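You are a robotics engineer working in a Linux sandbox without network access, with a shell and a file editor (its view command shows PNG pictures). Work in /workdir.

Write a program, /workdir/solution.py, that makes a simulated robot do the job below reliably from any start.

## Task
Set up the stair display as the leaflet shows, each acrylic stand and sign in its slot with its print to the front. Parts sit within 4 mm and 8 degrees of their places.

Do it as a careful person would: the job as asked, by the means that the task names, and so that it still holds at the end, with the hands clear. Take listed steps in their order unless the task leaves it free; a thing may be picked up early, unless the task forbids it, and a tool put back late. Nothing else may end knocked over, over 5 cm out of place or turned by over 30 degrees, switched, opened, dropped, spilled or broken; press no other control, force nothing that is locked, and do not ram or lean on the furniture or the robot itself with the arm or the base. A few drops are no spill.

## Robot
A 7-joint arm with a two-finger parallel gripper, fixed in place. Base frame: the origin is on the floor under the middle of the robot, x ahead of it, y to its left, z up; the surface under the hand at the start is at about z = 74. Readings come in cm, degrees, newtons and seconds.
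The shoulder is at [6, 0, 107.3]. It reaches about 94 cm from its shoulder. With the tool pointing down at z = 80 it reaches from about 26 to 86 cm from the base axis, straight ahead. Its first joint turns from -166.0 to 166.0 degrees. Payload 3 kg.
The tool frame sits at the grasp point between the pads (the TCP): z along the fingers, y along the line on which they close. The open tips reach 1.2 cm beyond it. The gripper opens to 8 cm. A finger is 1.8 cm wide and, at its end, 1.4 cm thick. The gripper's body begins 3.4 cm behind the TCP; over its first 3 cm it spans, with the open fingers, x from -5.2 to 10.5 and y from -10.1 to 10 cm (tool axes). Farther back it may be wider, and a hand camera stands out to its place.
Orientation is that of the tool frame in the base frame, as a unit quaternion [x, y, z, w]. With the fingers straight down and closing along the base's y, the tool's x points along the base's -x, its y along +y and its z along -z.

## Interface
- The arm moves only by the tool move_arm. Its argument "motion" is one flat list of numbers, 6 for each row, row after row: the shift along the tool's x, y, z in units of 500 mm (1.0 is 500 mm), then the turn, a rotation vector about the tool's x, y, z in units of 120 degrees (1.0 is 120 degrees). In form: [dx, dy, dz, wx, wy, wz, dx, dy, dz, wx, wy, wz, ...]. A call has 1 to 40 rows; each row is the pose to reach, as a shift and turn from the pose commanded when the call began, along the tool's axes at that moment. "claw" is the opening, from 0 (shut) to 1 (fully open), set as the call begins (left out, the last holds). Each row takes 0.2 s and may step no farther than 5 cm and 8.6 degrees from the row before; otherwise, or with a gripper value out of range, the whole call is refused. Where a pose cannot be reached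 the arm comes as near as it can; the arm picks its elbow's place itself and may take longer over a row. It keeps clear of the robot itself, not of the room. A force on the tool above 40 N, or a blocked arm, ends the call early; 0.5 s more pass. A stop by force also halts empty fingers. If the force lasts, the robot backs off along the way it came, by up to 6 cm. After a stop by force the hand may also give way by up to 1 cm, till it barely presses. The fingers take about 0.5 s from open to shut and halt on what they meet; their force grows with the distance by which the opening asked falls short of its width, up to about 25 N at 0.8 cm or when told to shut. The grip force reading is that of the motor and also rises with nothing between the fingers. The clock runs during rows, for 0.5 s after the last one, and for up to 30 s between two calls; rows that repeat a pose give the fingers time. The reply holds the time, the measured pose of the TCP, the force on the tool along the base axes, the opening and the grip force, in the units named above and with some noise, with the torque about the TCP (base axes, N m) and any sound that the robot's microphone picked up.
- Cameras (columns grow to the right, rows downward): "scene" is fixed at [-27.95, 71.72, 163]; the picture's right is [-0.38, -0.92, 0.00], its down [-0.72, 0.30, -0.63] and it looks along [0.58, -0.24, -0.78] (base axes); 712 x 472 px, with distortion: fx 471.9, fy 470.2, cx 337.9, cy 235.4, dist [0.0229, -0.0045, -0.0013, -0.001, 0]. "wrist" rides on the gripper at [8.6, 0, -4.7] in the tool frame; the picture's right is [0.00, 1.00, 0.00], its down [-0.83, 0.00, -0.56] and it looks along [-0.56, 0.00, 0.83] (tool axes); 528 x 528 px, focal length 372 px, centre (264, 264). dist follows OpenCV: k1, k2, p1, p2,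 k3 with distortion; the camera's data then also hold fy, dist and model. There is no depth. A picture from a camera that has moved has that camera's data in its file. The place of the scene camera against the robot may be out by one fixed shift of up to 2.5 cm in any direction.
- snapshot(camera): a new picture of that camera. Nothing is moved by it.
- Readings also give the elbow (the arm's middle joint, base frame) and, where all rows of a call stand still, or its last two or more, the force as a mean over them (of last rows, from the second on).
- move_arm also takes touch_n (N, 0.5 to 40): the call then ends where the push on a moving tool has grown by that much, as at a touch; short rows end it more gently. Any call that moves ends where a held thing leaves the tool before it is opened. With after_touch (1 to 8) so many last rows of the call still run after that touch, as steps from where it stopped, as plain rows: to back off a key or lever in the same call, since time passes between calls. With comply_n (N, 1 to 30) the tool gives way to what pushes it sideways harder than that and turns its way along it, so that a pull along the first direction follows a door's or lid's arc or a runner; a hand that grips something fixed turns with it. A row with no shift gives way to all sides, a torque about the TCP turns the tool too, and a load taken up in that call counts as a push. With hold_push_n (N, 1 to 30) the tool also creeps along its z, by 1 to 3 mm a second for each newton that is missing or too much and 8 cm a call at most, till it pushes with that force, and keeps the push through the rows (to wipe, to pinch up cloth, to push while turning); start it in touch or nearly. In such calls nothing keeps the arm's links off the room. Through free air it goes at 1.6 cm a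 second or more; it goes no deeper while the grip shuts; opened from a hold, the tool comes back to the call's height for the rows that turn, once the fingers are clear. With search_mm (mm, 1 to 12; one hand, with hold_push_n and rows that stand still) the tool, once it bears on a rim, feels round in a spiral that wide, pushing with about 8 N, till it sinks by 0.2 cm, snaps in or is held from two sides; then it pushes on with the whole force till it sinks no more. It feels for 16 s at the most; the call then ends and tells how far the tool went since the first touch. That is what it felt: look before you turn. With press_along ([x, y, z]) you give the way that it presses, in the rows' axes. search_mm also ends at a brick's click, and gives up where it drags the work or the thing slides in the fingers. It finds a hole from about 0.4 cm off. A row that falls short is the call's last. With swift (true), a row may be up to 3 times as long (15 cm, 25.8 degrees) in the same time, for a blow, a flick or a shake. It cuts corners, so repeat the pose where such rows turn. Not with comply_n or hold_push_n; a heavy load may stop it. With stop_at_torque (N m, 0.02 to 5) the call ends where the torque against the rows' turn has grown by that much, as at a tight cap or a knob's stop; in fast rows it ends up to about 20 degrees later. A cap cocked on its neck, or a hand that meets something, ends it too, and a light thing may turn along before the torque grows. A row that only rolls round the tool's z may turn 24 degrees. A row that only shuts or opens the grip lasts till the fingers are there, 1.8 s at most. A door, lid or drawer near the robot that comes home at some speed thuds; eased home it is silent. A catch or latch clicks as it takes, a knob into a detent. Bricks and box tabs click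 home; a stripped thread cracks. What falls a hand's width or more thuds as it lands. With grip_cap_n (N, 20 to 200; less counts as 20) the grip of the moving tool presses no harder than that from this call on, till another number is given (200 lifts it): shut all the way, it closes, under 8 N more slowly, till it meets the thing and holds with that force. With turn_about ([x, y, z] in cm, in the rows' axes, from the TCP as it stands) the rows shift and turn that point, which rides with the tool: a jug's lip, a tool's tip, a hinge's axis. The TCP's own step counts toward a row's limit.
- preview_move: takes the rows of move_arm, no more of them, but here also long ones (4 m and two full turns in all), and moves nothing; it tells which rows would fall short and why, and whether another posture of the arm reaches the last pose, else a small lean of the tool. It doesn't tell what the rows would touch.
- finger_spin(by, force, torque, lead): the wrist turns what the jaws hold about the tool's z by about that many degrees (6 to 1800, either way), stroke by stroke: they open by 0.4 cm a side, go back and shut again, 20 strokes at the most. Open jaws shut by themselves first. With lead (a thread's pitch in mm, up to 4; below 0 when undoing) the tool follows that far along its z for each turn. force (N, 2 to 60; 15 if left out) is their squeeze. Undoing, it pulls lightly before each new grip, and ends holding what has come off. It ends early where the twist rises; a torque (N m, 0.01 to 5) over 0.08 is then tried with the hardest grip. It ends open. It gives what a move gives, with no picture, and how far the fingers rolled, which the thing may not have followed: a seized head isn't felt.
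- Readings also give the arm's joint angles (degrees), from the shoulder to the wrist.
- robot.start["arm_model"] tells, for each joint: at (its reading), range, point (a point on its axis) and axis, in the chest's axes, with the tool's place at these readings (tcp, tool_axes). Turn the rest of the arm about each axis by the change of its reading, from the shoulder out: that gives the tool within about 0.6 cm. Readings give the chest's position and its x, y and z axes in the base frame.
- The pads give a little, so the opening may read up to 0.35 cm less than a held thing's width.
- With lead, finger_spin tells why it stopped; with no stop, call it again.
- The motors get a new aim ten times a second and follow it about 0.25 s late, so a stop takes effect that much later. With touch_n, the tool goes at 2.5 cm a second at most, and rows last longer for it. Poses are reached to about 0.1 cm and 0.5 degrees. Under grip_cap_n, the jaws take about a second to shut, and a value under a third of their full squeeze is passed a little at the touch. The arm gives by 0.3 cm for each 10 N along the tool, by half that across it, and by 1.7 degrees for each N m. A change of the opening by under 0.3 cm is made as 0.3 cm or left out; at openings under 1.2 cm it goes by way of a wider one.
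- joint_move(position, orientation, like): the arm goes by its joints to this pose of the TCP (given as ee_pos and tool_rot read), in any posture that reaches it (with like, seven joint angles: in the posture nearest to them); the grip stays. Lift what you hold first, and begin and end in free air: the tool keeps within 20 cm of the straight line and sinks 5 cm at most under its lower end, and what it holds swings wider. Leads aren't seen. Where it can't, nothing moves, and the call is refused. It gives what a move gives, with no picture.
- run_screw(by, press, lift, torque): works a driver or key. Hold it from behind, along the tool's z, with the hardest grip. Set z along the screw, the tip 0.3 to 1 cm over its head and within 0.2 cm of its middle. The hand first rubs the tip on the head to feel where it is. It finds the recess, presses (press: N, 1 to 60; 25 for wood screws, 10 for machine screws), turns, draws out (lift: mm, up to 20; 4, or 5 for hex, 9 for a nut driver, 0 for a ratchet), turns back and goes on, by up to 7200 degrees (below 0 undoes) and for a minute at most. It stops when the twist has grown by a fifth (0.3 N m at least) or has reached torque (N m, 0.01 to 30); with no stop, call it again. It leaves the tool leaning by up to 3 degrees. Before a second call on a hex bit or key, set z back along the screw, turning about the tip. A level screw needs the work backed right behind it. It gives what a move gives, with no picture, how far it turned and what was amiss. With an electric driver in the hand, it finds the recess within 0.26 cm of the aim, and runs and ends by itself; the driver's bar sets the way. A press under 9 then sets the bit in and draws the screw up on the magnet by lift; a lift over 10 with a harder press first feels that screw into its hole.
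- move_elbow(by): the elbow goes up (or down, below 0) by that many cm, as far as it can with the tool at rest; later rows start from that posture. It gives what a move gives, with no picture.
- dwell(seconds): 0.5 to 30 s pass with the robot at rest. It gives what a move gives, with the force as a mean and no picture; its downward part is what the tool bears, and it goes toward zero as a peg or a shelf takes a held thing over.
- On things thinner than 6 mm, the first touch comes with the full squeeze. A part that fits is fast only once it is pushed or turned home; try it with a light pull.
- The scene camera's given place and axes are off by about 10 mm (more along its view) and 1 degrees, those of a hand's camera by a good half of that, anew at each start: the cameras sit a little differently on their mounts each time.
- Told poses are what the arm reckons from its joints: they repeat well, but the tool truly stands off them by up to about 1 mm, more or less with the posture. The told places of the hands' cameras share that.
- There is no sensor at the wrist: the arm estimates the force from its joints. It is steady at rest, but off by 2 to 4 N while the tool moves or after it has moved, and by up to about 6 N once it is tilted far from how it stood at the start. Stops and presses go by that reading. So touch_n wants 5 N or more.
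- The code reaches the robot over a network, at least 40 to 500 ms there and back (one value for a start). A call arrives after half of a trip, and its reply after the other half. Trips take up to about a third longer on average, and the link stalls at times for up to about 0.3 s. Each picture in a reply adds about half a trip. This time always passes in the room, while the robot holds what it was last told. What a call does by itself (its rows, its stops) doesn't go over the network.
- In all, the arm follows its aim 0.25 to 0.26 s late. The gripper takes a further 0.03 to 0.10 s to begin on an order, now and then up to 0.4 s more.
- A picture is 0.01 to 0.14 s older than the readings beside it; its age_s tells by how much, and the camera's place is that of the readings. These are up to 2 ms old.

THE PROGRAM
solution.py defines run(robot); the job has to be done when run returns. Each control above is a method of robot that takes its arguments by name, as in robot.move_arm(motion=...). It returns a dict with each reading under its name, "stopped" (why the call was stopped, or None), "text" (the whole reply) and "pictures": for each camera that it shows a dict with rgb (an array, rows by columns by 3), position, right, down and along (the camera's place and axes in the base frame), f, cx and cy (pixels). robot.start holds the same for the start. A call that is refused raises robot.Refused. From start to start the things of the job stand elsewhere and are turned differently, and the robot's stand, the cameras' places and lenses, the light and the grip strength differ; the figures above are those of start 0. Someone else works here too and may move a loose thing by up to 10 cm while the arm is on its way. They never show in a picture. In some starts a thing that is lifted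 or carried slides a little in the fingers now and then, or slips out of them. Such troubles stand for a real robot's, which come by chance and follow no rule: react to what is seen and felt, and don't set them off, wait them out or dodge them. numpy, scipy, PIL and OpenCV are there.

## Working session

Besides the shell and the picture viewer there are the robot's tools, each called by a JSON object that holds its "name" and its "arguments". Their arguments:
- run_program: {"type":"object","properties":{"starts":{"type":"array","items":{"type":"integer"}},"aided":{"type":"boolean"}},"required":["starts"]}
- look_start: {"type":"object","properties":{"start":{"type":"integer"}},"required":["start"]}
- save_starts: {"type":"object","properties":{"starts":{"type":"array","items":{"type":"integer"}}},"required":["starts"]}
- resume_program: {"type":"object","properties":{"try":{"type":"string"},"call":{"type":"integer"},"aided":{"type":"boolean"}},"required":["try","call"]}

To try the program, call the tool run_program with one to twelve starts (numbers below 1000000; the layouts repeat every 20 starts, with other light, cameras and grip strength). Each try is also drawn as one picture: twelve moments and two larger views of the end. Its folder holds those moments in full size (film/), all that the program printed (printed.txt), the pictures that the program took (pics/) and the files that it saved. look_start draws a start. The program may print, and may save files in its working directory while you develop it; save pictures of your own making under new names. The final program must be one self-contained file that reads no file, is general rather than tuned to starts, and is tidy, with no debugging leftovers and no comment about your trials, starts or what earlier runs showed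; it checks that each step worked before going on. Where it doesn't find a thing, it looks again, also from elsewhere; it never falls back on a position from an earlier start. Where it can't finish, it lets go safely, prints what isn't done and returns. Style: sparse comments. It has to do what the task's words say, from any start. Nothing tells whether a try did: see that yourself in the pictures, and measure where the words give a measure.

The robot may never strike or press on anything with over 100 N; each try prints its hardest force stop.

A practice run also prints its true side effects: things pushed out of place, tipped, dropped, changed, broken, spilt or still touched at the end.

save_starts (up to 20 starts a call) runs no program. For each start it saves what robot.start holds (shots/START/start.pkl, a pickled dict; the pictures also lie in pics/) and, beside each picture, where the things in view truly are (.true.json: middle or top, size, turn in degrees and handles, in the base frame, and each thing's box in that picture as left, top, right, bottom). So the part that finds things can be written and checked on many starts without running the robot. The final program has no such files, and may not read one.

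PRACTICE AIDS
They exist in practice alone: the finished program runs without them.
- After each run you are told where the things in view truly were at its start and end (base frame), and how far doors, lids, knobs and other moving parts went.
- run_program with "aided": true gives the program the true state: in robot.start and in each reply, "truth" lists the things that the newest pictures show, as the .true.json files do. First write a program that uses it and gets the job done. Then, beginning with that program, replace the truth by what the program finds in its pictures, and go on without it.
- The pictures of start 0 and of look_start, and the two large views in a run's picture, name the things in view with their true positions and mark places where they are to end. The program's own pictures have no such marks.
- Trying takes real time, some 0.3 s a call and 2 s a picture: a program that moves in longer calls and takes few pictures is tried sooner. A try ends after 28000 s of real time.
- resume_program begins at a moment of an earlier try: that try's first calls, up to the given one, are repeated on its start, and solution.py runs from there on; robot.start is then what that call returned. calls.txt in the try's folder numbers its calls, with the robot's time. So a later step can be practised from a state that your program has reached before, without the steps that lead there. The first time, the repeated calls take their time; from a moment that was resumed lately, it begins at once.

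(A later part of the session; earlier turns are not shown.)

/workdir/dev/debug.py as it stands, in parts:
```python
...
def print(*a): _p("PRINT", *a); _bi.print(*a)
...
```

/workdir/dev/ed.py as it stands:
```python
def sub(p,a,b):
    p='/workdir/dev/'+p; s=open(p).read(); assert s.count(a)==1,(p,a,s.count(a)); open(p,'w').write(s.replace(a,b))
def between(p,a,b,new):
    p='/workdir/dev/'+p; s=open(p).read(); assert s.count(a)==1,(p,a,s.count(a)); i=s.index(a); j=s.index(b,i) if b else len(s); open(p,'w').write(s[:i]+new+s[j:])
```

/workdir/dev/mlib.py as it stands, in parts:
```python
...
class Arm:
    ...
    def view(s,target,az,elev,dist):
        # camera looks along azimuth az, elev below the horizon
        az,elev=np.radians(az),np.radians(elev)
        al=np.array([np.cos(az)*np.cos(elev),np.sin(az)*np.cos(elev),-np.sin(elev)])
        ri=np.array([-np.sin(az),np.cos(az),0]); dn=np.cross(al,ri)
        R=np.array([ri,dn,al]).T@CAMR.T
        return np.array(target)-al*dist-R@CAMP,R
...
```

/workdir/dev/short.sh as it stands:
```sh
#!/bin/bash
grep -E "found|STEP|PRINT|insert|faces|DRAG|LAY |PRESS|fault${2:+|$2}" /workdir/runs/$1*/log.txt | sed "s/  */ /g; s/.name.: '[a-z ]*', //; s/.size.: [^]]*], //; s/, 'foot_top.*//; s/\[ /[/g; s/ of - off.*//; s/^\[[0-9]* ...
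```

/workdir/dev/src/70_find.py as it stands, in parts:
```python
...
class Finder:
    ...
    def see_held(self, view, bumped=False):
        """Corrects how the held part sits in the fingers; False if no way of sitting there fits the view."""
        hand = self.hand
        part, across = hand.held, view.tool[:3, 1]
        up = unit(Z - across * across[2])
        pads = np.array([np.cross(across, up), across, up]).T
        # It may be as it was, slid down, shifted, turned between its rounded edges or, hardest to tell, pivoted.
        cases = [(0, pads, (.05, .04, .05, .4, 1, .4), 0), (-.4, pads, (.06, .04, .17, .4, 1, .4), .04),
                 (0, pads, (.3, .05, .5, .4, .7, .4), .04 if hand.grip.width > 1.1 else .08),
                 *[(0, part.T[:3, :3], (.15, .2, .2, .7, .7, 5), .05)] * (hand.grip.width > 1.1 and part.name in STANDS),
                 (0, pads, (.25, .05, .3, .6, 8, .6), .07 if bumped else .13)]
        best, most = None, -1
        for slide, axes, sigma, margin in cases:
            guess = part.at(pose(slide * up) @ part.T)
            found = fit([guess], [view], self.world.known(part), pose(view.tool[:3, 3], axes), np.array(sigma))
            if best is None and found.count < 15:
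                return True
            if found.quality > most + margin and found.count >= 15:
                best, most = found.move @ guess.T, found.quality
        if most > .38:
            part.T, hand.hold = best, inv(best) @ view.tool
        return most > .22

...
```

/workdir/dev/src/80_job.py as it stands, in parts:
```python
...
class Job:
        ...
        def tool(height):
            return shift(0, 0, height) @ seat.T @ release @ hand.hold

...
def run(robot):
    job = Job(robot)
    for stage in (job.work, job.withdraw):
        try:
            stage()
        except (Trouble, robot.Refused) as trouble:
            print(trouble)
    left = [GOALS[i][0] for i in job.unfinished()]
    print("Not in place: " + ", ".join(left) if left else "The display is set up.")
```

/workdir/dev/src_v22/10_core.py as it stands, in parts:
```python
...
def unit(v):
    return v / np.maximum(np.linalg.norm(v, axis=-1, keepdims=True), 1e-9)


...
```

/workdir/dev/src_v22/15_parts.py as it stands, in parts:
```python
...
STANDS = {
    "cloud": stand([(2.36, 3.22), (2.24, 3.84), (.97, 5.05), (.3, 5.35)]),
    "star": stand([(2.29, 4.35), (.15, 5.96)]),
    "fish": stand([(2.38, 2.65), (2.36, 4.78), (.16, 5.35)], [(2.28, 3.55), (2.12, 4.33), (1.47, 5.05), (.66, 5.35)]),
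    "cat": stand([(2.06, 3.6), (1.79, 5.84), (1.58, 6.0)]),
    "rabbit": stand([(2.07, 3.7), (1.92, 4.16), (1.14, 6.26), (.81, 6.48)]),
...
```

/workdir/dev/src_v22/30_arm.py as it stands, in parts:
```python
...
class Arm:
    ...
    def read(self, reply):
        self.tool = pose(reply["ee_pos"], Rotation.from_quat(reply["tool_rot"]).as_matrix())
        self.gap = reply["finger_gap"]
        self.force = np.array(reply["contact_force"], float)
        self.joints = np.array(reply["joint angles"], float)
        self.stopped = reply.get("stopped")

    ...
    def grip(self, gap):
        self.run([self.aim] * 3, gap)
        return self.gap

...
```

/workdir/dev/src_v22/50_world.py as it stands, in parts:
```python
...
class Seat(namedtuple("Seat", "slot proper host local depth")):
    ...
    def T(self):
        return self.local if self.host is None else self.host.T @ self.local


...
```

{"name": "run_program", "arguments": {"starts": [810,811,812,813,814,815], "aided": true}}

```text
start 810: the program ran to its end; ended at 226 s after 123 calls; force stops 0; side effects: stair cloud is still touched; picture: runs/033_start810/film.png
truly, at the start (base frame, cm): display base middle [51.3, 18.6, 75.1], turned 96.0 degrees; stepped side panel middle [71.8, 40.5, 80.6], turned -86.0 degrees; stepped side panel middle [77.8, 40.9, 80.6], turned -86.0 degrees; slotted shelf middle [42.1, 53.4, 74.5], turned -84.0 degrees; slotted shelf middle [50.7, 54.4, 74.5], turned -89.0 degrees; slotted shelf middle [62.0, 49.0, 74.5], turned -87.0 degrees; frog acrylic stand middle [60.4, -12.7, 77.9], turned -95.0 degrees; price sign middle [67.2, -21.3, 77.7], turned -95.0 degrees; bird acrylic stand middle [68.5, -5.4, 77.7], turned -95.0 degrees;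 cat acrylic stand middle [52.3, -20.1, 78.0], turned -95.0 degrees; rabbit acrylic stand middle [67.8, -13.3, 78.3], turned -95.0 degrees; bear acrylic stand middle [53.5, -4.2, 77.9], turned -95.0 degrees; cloud acrylic stand middle [59.7, -20.7, 77.7], turned -95.0 degrees; star acrylic stand middle [52.9, -12.1, 78.0], turned -95.0 degrees; fish acrylic stand middle [61.0, -4.8, 77.7], turned -95.0 degrees; name plate middle [75.1, -13.9, 77.0], turned -95.0 degrees
truly, at the end (base frame, cm): display base middle [51.3, 18.6, 75.1], turned 96.0 degrees; stepped side panel middle [48.9, 29.2, 80.4], turned -174.0 degrees; stepped side panel middle [51.3, 7.8, 80.4], turned -174.0 degrees; slotted shelf middle [55.5, 19.1, 78.3], turned -84.0 degrees; slotted shelf middle [50.3, 18.6, 81.9], turned -83.0 degrees; slotted shelf middle [45.1, 18.0, 85.5], turned -83.0 degrees; frog acrylic stand middle [60.4, -12.7, 77.9], turned -95.0 degrees; price sign middle [67.2, -21.3, 77.7], turned -95.0 degrees; bird acrylic stand middle [68.5, -5.4, 77.7], turned -95.0 degrees; cat acrylic stand middle [52.3, -20.1, 78.0], turned -95.0 degrees; rabbit acrylic stand middle [67.8, -13.3, 78.3], turned -95.0 degrees; bear acrylic stand middle [53.5, -4.2, 77.9], turned -95.0 degrees; cloud acrylic stand middle [45.8, 11.6, 90.5], turned 96.0 degrees; star acrylic stand middle [52.9, -12.1, 78.0], turned -95.0 degrees; fish acrylic stand middle [61.0, -4.8, 77.7], turned -95.0 degrees; name plate middle [75.1, -13.9, 77.0], turned -95.0 degrees
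       ~~~~~~~~~~~~~~~~~~~~^^^^^^^^^^^^^^^^^^^^^^^^^^^^^^^^^
  File "solution.py", line 2161, in _see_held
    T = s.hand.held.T; r = _sh(s, v, *a); f = fit([s.hand.held], [v], s.world.known(s.hand.held), v.tool, np.full(6, .01))
                           ~~~^^^^^^^^^^
  File "solution.py", line 1573, in see_held
    *[(0, part.T[:3, :3], (.15, .2, .2, .7, .7, 5), .05)] * (hand.grip.width > 1.1 and part.name in STANDS),
     ~~~~~~~~~~~~~~~~~~~~~~~~~~~~~~~~~~~~~~~~~~~~~~~~~~~~~^~~~~~~~~~~~~~~~~~~~~~~~~~~~~~~~~~~~~~~~~~~~~~~~~
TypeError: can't multiply sequence by non-int of type 'numpy.bool'

start 811: the program ran to its end; ended at 224 s after 98 calls; force stops 0; side effects: none; picture: runs/033_start811/film.png
truly, at the start (base frame, cm): display base middle [41.0, 47.4, 75.1], turned 46.0 degrees; stepped side panel middle [41.4, 72.2, 80.6], turned -47.0 degrees; stepped side panel middle [45.8, 76.3, 80.6], turned -47.0 degrees; slotted shelf middle [10.7, 54.4, 74.5], turned -46.0 degrees; slotted shelf middle [17.6, 59.8, 74.5], turned -48.0 degrees; slotted shelf middle [27.7, 70.3, 74.5], turned -36.0 degrees; frog acrylic stand middle [65.9, 27.6, 77.9], turned -42.0 degrees; price sign middle [76.9, 27.8, 77.7], turned -42.0 degrees; bird acrylic stand middle [65.0, 38.5, 77.7], turned -42.0 degrees; cat acrylic stand middle [66.8, 16.6, 78.0], turned -42.0 degrees; rabbit acrylic stand middle [70.9, 33.1, 78.3], turned -42.0 degrees; bear acrylic stand middle [54.9, 27.3, 77.9], turned -42.0 degrees; cloud acrylic stand middle [71.8, 22.2, 77.7], turned -42.0 degrees; star acrylic stand middle [60.9, 22.0, 78.0], turned -42.0 degrees; fish acrylic stand middle [60.0, 32.9, 77.7], turned -42.0 degrees; name plate middle [75.8, 38.5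, 77.0], turned -42.0 degrees
truly, at the end (base frame, cm): display base middle [41.0, 47.4, 75.1], turned 46.0 degrees; stepped side panel middle [35.0, 67.5, 75.4], turned -50.0 degrees; stepped side panel middle [32.7, 40.4, 80.4], turned 136.0 degrees; slotted shelf middle [10.7, 54.4, 74.5], turned -46.0 degrees; slotted shelf middle [17.6, 59.8, 74.5], turned -48.0 degrees; slotted shelf middle [27.7, 70.3, 74.5], turned -36.0 degrees; frog acrylic stand middle [65.9, 27.6, 77.9], turned -42.0 degrees; price sign middle [76.9, 27.8, 77.7], turned -42.0 degrees; bird acrylic stand middle [65.0, 38.5, 77.7], turned -42.0 degrees; cat acrylic stand middle [66.8, 16.6, 78.0], turned -42.0 degrees; rabbit acrylic stand middle [70.9, 33.1, 78.3], turned -42.0 degrees; bear acrylic stand middle [54.9, 27.3, 77.9], turned -42.0 degrees; cloud acrylic stand middle [71.8, 22.2, 77.7], turned -42.0 degrees; star acrylic stand middle [60.9, 22.0, 78.0], turned -42.0 degrees; fish acrylic stand middle [60.0, 32.9, 77.7], turned -42.0 degrees; name plate middle [75.8, 38.5, 77.0], turned -42.0 degrees
side panel: let go
side panel: no way to grip it
side panel: no way to grip it
side panel: no way to grip it
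side panel: no way to grip it
Not in place: side panel, shelf, shelf, shelf, cloud, star, fish, cat, rabbit, bear, frog, bird, price, name plate

start 812: the program ran to its end; ended at 341 s after 126 calls; force stops 0; side effects: none; picture: runs/033_start812/film.png
truly, at the start (base frame, cm): display base middle [58.7, 11.9, 75.1], turned -88.0 degrees; stepped side panel middle [74.2, 37.5, 80.6], turned -67.0 degrees; stepped side panel middle [79.7, 39.9, 80.6], turned -67.0 degrees; slotted shelf middle [49.4, 53.9, 74.5], turned 93.0 degrees; slotted shelf middle [56.2, 44.5, 74.5], turned -90.0 degrees; slotted shelf middle [64.2, 48.2, 74.5], turned -91.0 degrees; frog acrylic stand middle [57.5, -16.5, 77.9], turned -90.0 degrees; price sign middle [65.0, -24.5, 77.7], turned -90.0 degrees; bird acrylic stand middle [65.0, -8.5, 77.7], turned -90.0 degrees; cat acrylic stand middle [50.0, -24.5, 78.0], turned -90.0 degrees; rabbit acrylic stand middle [65.0, -16.5, 78.3], turned -90.0 degrees; bear acrylic stand middle [50.0, -8.5, 77.9], turned -90.0 degrees; cloud acrylic stand middle [57.5, -24.5, 77.7], turned -90.0 degrees; star acrylic stand middle [50.0, -16.5, 78.0], turned -90.0 degrees; fish acrylic stand middle [57.5, -8.5, 77.7], turned -90.0 degrees; name plate middle [72.3, -16.5, 77.0], turned -90.0 degrees
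truly, at the end (base frame, cm): display base middle [58.7, 11.9, 75.1], turned -88.0 degrees; stepped side panel middle [59.5, 22.7, 80.4], turned 2.0 degrees; stepped side panel middle [86.7, 37.3, 75.4], turned -92.0 degrees; slotted shelf middle [49.4, 53.9, 74.5], turned 93.0 degrees; slotted shelf middle [56.2, 44.5, 74.5], turned -90.0 degrees; slotted shelf middle [64.2, 48.2, 74.5], turned -91.0 degrees; frog acrylic stand middle [57.5, -16.5, 77.9], turned -90.0 degrees; price sign middle [65.0, -24.5, 77.7], turned -90.0 degrees; bird acrylic stand middle [65.0, -8.5, 77.7], turned -90.0 degrees; cat acrylic stand middle [50.0, -24.5, 78.0], turned -90.0 degrees; rabbit acrylic stand middle [65.0, -16.5, 78.3], turned -90.0 degrees; bear acrylic stand middle [50.0, -8.5, 77.9], turned -90.0 degrees; cloud acrylic stand middle [57.5, -24.5, 77.7], turned -90.0 degrees; star acrylic stand middle [50.0, -16.5, 78.0], turned -90.0 degrees; fish acrylic stand middle [57.5, -8.5, 77.7], turned -90.0 degrees; name plate middle [72.3, -16.5, 77.0], turned -90.0 degrees
side panel: let go
side panel: let go
side panel: no way to grip it
side panel: no way to grip it
side panel: no way to grip it
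side panel: no way to grip it
Not in place: side panel, shelf, shelf, shelf, cloud, star, fish, cat, rabbit, bear, frog, bird, price, name plate

start 813: the program ran to its end; ended at 917 s after 482 calls; force stops 0; side effects: stair cloud is still touched; picture: runs/033_start813/film.png
truly, at the start (base frame, cm): display base middle [56.7, 13.3, 75.1], turned -119.0 degrees; stepped side panel middle [69.6, 43.8, 80.6], turned -100.0 degrees; stepped side panel middle [75.5, 42.8, 80.6], turned -100.0 degrees; slotted shelf middle [42.7, 49.7, 74.5], turned -97.0 degrees; slotted shelf middle [51.2, 44.5, 74.5], turned -90.0 degrees; slotted shelf middle [60.2, 47.3, 74.5], turned -92.0 degrees; frog acrylic stand middle [53.6, -17.4, 77.9], turned -90.0 degrees; price sign middle [61.0, -25.4, 77.7], turned -90.0 degrees; bird acrylic stand middle [61.1, -9.4, 77.7], turned -90.0 degrees; cat acrylic stand middle [46.0, -25.4, 78.0], turned -90.0 degrees; rabbit acrylic stand middle [61.1, -17.4, 78.3], turned -90.0 degrees; bear acrylic stand middle [46.1, -9.4, 77.9], turned -90.0 degrees; cloud acrylic stand middle [53.5, -25.4, 77.7], turned -90.0 degrees; star acrylic stand middle [46.1, -17.4, 78.0], turned -90.0 degrees; fish acrylic stand middle [53.6, -9.5, 77.7], turned -90.0 degrees; name plate middle [68.4, -17.5, 77.0], turned -90.0 degrees
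truly, at the end (base frame, cm): display base middle [56.9, 13.1, 75.1], turned -118.0 degrees; stepped side panel middle [52.8, 3.0, 80.4], turned -28.0 degrees; stepped side panel middle [63.0, 22.1, 80.4], turned -28.0 degrees; slotted shelf middle [57.8, 12.6, 81.9], turned -118.0 degrees; slotted shelf middle [53.2, 15.1, 78.3], turned -118.0 degrees; slotted shelf middle [62.4, 10.1, 85.5], turned -118.0 degrees; frog acrylic stand middle [53.6, -17.4, 77.9], turned -90.0 degrees; price sign middle [61.0, -25.4, 77.7], turned -90.0 degrees; bird acrylic stand middle [61.1, -9.4, 77.7], turned -90.0 degrees; cat acrylic stand middle [46.0, -25.4, 78.0], turned -90.0 degrees; rabbit acrylic stand middle [61.1, -17.4, 78.3], turned -90.0 degrees; bear acrylic stand middle [46.1, -9.4, 77.9], turned -90.0 degrees; cloud acrylic stand middle [65.4, 15.8, 90.5], turned -118.0 degrees; star acrylic stand middle [46.1, -17.4, 78.0], turned -90.0 degrees; fish acrylic stand middle [53.6, -9.5, 77.7], turned -90.0 degrees; name plate middle [68.4, -17.5, 77.0], turned -90.0 degrees
side panel: let go
side panel: let go
side panel: it does not go in
side panel: the side panel slipped out of the fingers
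side panel: it does not go in
shelf: let go
shelf: let go
       ~~~~~~~~~~~~~~~~~~~~^^^^^^^^^^^^^^^^^^^^^^^^^^^^^^^^^
  File "solution.py", line 2161, in _see_held
    T = s.hand.held.T; r = _sh(s, v, *a); f = fit([s.hand.held], [v], s.world.known(s.hand.held), v.tool, np.full(6, .01))
                           ~~~^^^^^^^^^^
  File "solution.py", line 1573, in see_held
    *[(0, part.T[:3, :3], (.15, .2, .2, .7, .7, 5), .05)] * (hand.grip.width > 1.1 and part.name in STANDS),
     ~~~~~~~~~~~~~~~~~~~~~~~~~~~~~~~~~~~~~~~~~~~~~~~~~~~~~^~~~~~~~~~~~~~~~~~~~~~~~~~~~~~~~~~~~~~~~~~~~~~~~~
TypeError: can't multiply sequence by non-int of type 'numpy.bool'

start 814: the program ran to its end; ended at 272 s after 150 calls; force stops 0; side effects: stair cloud is still touched; picture: runs/033_start814/film.png
truly, at the start (base frame, cm): display base middle [47.2, -37.4, 75.1], turned -32.0 degrees; stepped side panel middle [75.7, -23.0, 80.6], turned -103.0 degrees; stepped side panel middle [81.5, -24.3, 80.6], turned -103.0 degrees; slotted shelf middle [66.2, 5.2, 74.5], turned 40.0 degrees; slotted shelf middle [65.8, -6.7, 74.5], turned -137.0 degrees; slotted shelf middle [65.6, -16.7, 74.5], turned -134.0 degrees; frog acrylic stand middle [21.5, -55.0, 77.9], turned -147.0 degrees; price sign middle [18.9, -65.7, 77.7], turned -147.0 degrees; bird acrylic stand middle [32.3, -57.0, 77.7], turned -147.0 degrees; cat acrylic stand middle [10.7, -53.1, 78.0], turned -147.0 degrees; rabbit acrylic stand middle [25.6, -61.3, 78.3], turned -147.0 degrees; bear acrylic stand middle [24.2, -44.4, 77.9], turned -147.0 degrees; cloud acrylic stand middle [14.8, -59.4, 77.7], turned -147.0 degrees; star acrylic stand middle [17.5, -48.7, 78.0], turned -147.0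 degrees; fish acrylic stand middle [28.2, -50.7, 77.7], turned -147.0 degrees; name plate middle [29.6, -67.4, 77.0], turned -147.0 degrees
truly, at the end (base frame, cm): display base middle [47.2, -37.4, 75.1], turned -32.0 degrees; stepped side panel middle [57.0, -42.2, 80.4], turned 58.0 degrees; stepped side panel middle [38.7, -30.7, 80.4], turned 58.0 degrees; slotted shelf middle [50.5, -32.2, 85.5], turned -32.0 degrees; slotted shelf middle [45.0, -41.1, 78.3], turned 148.0 degrees; slotted shelf middle [47.7, -36.6, 81.9], turned 148.0 degrees; frog acrylic stand middle [21.5, -55.0, 77.9], turned -147.0 degrees; price sign middle [18.9, -65.7, 77.7], turned -147.0 degrees; bird acrylic stand middle [32.3, -57.0, 77.7], turned -147.0 degrees; cat acrylic stand middle [10.7, -53.1, 78.0], turned -147.0 degrees; rabbit acrylic stand middle [25.6, -61.3, 78.3], turned -147.0 degrees; bear acrylic stand middle [24.2, -44.4, 77.9], turned -147.0 degrees; cloud acrylic stand middle [45.1, -28.9, 90.7], turned -33.0 degrees; star acrylic stand middle [17.5, -48.7, 78.0], turned -147.0 degrees; fish acrylic stand middle [28.2, -50.7, 77.7], turned -147.0 degrees; name plate middle [29.6, -67.4, 77.0], turned -147.0 degrees
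side panel: let go
       ~~~~~~~~~~~~~~~~~~~~^^^^^^^^^^^^^^^^^^^^^^^^^^^^^^^^^
  File "solution.py", line 2161, in _see_held
    T = s.hand.held.T; r = _sh(s, v, *a); f = fit([s.hand.held], [v], s.world.known(s.hand.held), v.tool, np.full(6, .01))
                           ~~~^^^^^^^^^^
  File "solution.py", line 1573, in see_held
    *[(0, part.T[:3, :3], (.15, .2, .2, .7, .7, 5), .05)] * (hand.grip.width > 1.1 and part.name in STANDS),
     ~~~~~~~~~~~~~~~~~~~~~~~~~~~~~~~~~~~~~~~~~~~~~~~~~~~~~^~~~~~~~~~~~~~~~~~~~~~~~~~~~~~~~~~~~~~~~~~~~~~~~~
TypeError: can't multiply sequence by non-int of type 'numpy.bool'

start 815: the program ran to its end; ended at 475 s after 228 calls; force stops 0; side effects: stair cloud is still touched; picture: runs/033_start815/film.png
truly, at the start (base frame, cm): display base middle [62.5, 18.8, 75.1], turned 1.0 degrees; stepped side panel middle [67.8, 41.7, 80.6], turned -98.0 degrees; stepped side panel middle [73.8, 40.9, 80.6], turned -98.0 degrees; slotted shelf middle [42.1, 49.7, 74.5], turned 97.0 degrees; slotted shelf middle [51.3, 52.9, 74.5], turned -85.0 degrees; slotted shelf middle [59.3, 49.5, 74.5], turned -87.0 degrees; frog acrylic stand middle [49.7, -14.9, 77.9], turned -91.0 degrees; price sign middle [57.1, -23.0, 77.7], turned -91.0 degrees; bird acrylic stand middle [57.4, -7.0, 77.7], turned -91.0 degrees; cat acrylic stand middle [42.1, -22.8, 78.0], turned -91.0 degrees; rabbit acrylic stand middle [57.2, -15.0, 78.3], turned -91.0 degrees; bear acrylic stand middle [42.4, -6.8, 77.9], turned -91.0 degrees; cloud acrylic stand middle [49.6, -22.9, 77.7], turned -91.0 degrees; star acrylic stand middle [42.2, -14.8, 78.0], turned -91.0 degrees; fish acrylic stand middle [49.9, -7.0, 77.7], turned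 -91.0 degrees; name plate middle [64.5, -15.2, 77.0], turned -91.0 degrees
truly, at the end (base frame, cm): display base middle [62.5, 18.8, 75.1], turned 1.0 degrees; stepped side panel middle [51.7, 19.7, 80.4], turned 91.0 degrees; stepped side panel middle [73.3, 20.1, 80.4], turned 91.0 degrees; slotted shelf middle [62.5, 19.7, 81.9], turned 1.0 degrees; slotted shelf middle [62.6, 14.5, 78.3], turned -179.0 degrees; slotted shelf middle [62.5, 24.9, 85.5], turned -179.0 degrees; frog acrylic stand middle [49.7, -14.9, 77.9], turned -91.0 degrees; price sign middle [57.1, -23.0, 77.7], turned -91.0 degrees; bird acrylic stand middle [57.4, -7.0, 77.7], turned -91.0 degrees; cat acrylic stand middle [42.1, -22.8, 78.0], turned -91.0 degrees; rabbit acrylic stand middle [57.2, -15.0, 78.3], turned -91.0 degrees; bear acrylic stand middle [42.4, -6.8, 77.9], turned -91.0 degrees; cloud acrylic stand middle [49.9, -22.9, 79.2], turned -91.0 degrees; star acrylic stand middle [42.2, -14.8, 78.0], turned -91.0 degrees; fish acrylic stand middle [49.9, -7.0, 77.7], turned -91.0 degrees; name plate middle [64.5, -15.2, 77.0], turned -91.0 degrees
side panel: let go
side panel: it was not in its slot
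shelf: let go
cloud: let go
.see_held(hand.snap())
    ~~~~~~~~~~~~~~~~~~~~^^^^^^^^^^^^^
  File "solution.py", line 2161, in _see_held
    T = s.hand.held.T; r = _sh(s, v, *a); f = fit([s.hand.held], [v], s.world.known(s.hand.held), v.tool, np.full(6, .01))
                           ~~~^^^^^^^^^^
  File "solution.py", line 1573, in see_held
    *[(0, part.T[:3, :3], (.15, .2, .2, .7, .7, 5), .05)] * (hand.grip.width > 1.1 and part.name in STANDS),
     ~~~~~~~~~~~~~~~~~~~~~~~~~~~~~~~~~~~~~~~~~~~~~~~~~~~~~^~~~~~~~~~~~~~~~~~~~~~~~~~~~~~~~~~~~~~~~~~~~~~~~~
TypeError: can't multiply sequence by non-int of type 'numpy.bool'
```

```bash
cd /workdir && cat > /tmp/e.py <<'E'
exec(open('/workdir/dev/ed.py').read())
J='src/80_job.py'; F='src/70_find.py'
between(F,'        part, across = hand.held, view','        best, most = None, -1','''        part, across, by_edges = hand.held, view.tool[:3, 1], hand.grip.width > 1.1
        up = unit(Z - across * across[2])
        pads = np.array([np.cross(across, up), across, up]).T
        # It may be as it was, slid down, shifted, turned between its rounded edges or, hardest to tell, pivoted.
        cases = [(0, pads, (.05, .04, .05, .4, 1, .4), 0), (-.4, pads, (.06, .04, .17, .4, 1, .4), .04),
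                 (0, pads, (.3, .05, .5, .4, .7, .4), .04 if by_edges else .08)]
        if by_edges and part.name in STANDS:
            cases.append((0, part.T[:3, :3], (.15, .2, .2, .7, .7, 5), .05))
        cases.append((0, pads, (.25, .05, .3, .6, 8, .6), .07 if bumped else .13))
''')
sub(J,'''        except (Trouble, robot.Refused) as trouble:
            print(trouble)
''','''        except Exception as error:
            print("Stopped:", repr(error))
''')
E
python3 /tmp/e.py; dev/short.sh 033_start811 | tail -16 | head -6; dev/short.sh 033_start812 | tail -6; python3 dev/shot.py 033_start811 a 14,15,16 1 3; cp v/a.png v/c.png; python3 dev/shot.py 033_start812 a 40,41,42 1 3; python3 -c "
import cv2,numpy as np
cv2.imwrite('v/b.png',np.vstack([cv2.imread('v/c.png'),cv2.imread('v/a.png')]))"
```

```text
p18] STEP side panel c0.8 w5.2 tcp[5.2 9.8 -0.2] tilt27/27 -> (groove, -1) True rel0.2/0 up0 
p20] insert True left -0.02
p22] PRINT side panel: no way to grip it
p27] faces side panel 2 [9.0, 9.0]
p27] found side panel [34.95 67.44 75.44] [155.9 -73. -1.6] None [{centre: [35.0, 67.5, 75.4], yaw: -50.0, tilt: 82
p27] DRAG side panel False
p41] PRINT side panel: no way to grip it
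p46] faces side panel 2 [9.0, 9.0]
p46] found side panel [86.72 37.25 75.45] [-21.4 7.6 -92.8] None [{centre: [86.7, 37.3, 75.4], yaw: -92.0, tilt: 108
p46] DRAG side panel False
p46] PRINT side panel: no way to grip it
p48] PRINT Not in place: side panel, shelf, shelf, shelf, cloud, star, fish, cat, rabbit, bear, frog, bird, price, plate
```

View /workdir/v/b.png

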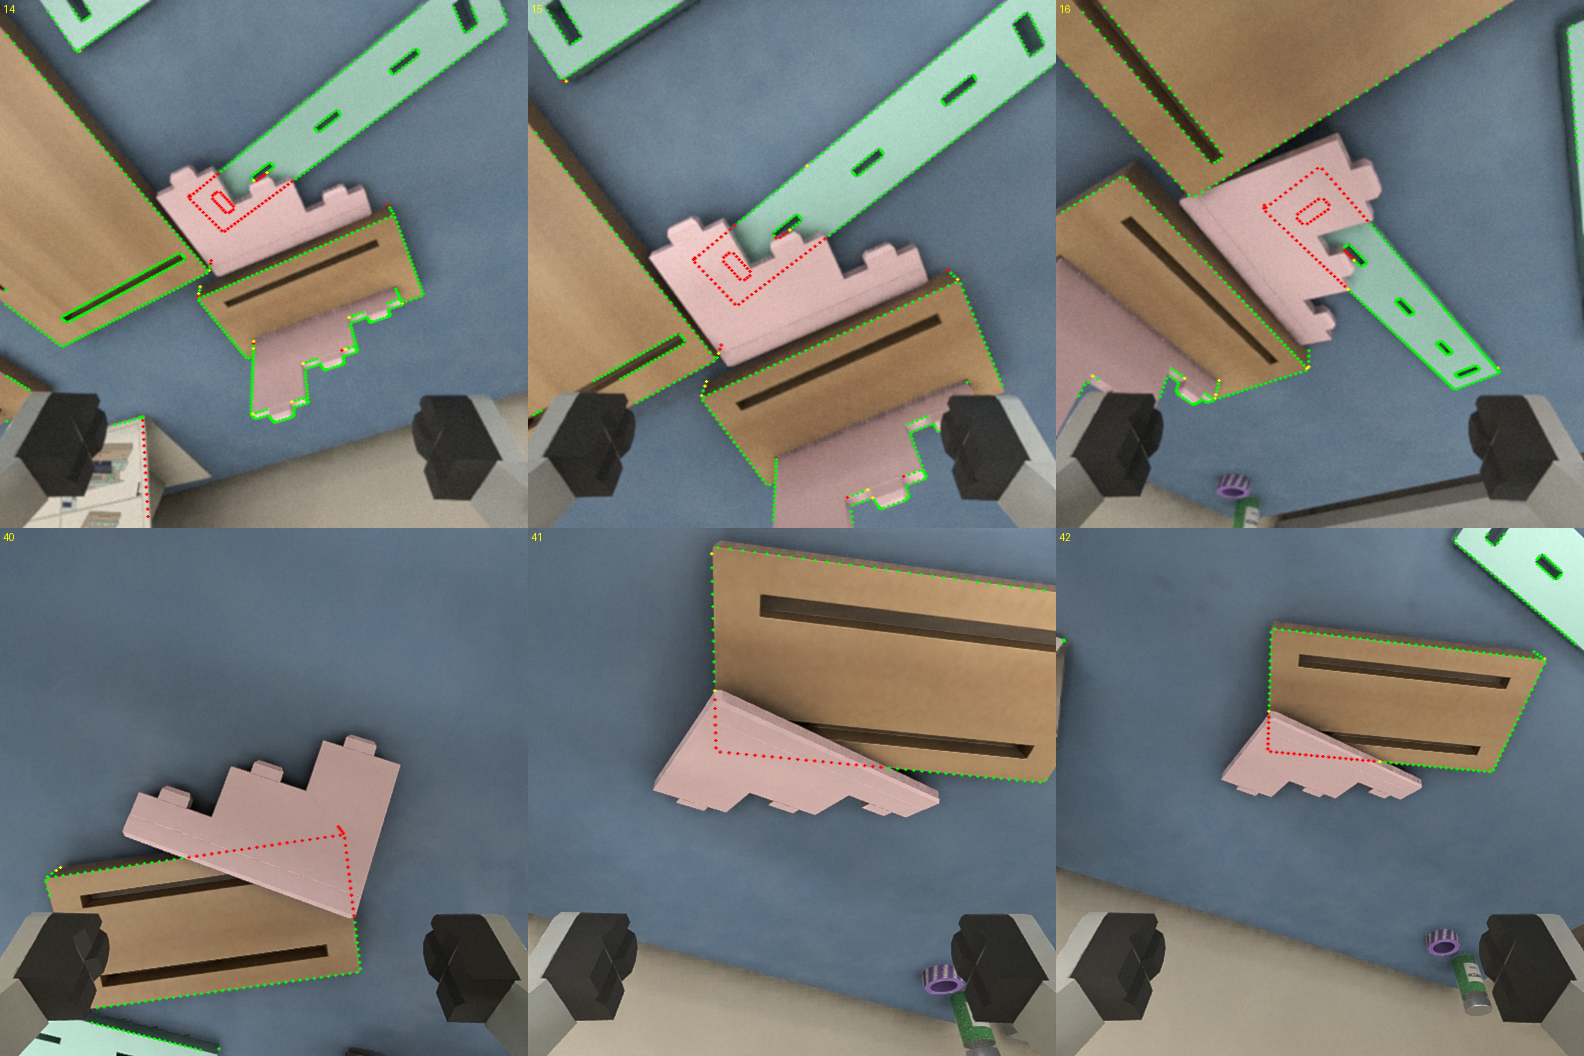

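```bash
cd /workdir && cat dev/build.sh && dev/build.sh final && wc -l solution.py && cat dev/drop.py && ls tries 2>/dev/null | tail -5; ls
```

```text
#!/bin/bash
cd /workdir
if [ "$1" = final ]; then cat dev/src/*.py > solution.py; else cat dev/src/*.py dev/debug.py $2 > solution.py; fi
python3 -c "import ast;ast.parse(open('solution.py').read())" && wc -l solution.py
2086 solution.py
2086 solution.py

# ---- development only: let go of parts on purpose, to practise the recovery
_rng = np.random.default_rng(_tm.time_ns() + __import__("os").getpid()); _let = set()
_travel = Hand.travel
def _drop_travel(self, T, gap=None):
    if self.held and id(self.held) not in _let:
        _let.add(id(self.held))
        if _rng.random() < {"name plate": .6, "side panel": .35, "shelf": .3}.get(self.held.name, .25):
            start = self.arm.aim
            path = self.route(start, T, self.arm.gap, self.arm.joints[6])
            rows = [r for leg, step in [([start, path[0]], 2.5), (path, 3.2)] if max(apart(leg[0], leg[-1])) > .05 for r in paced(leg, step, 1.6)]
            k = min(int(_rng.integers(2, 10)), len(rows) - 4)
            self.run(rows[:k]); _p("PRINT LETGO", self.held.name, self.held.middle.round(), f"{k}/{len(rows)}")
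            self.arm.run(rows[k:k + 4], min(8, self.grip.width + 1.5)); self.arm.grip(0)
            self.held.T = self.arm.tool @ inv(self.hold)
            raise Dropped("let go")
    return _travel(self, T, gap)
Hand.travel = _drop_travel
dev
pics
runs
shots
solution.py
start0
v
```

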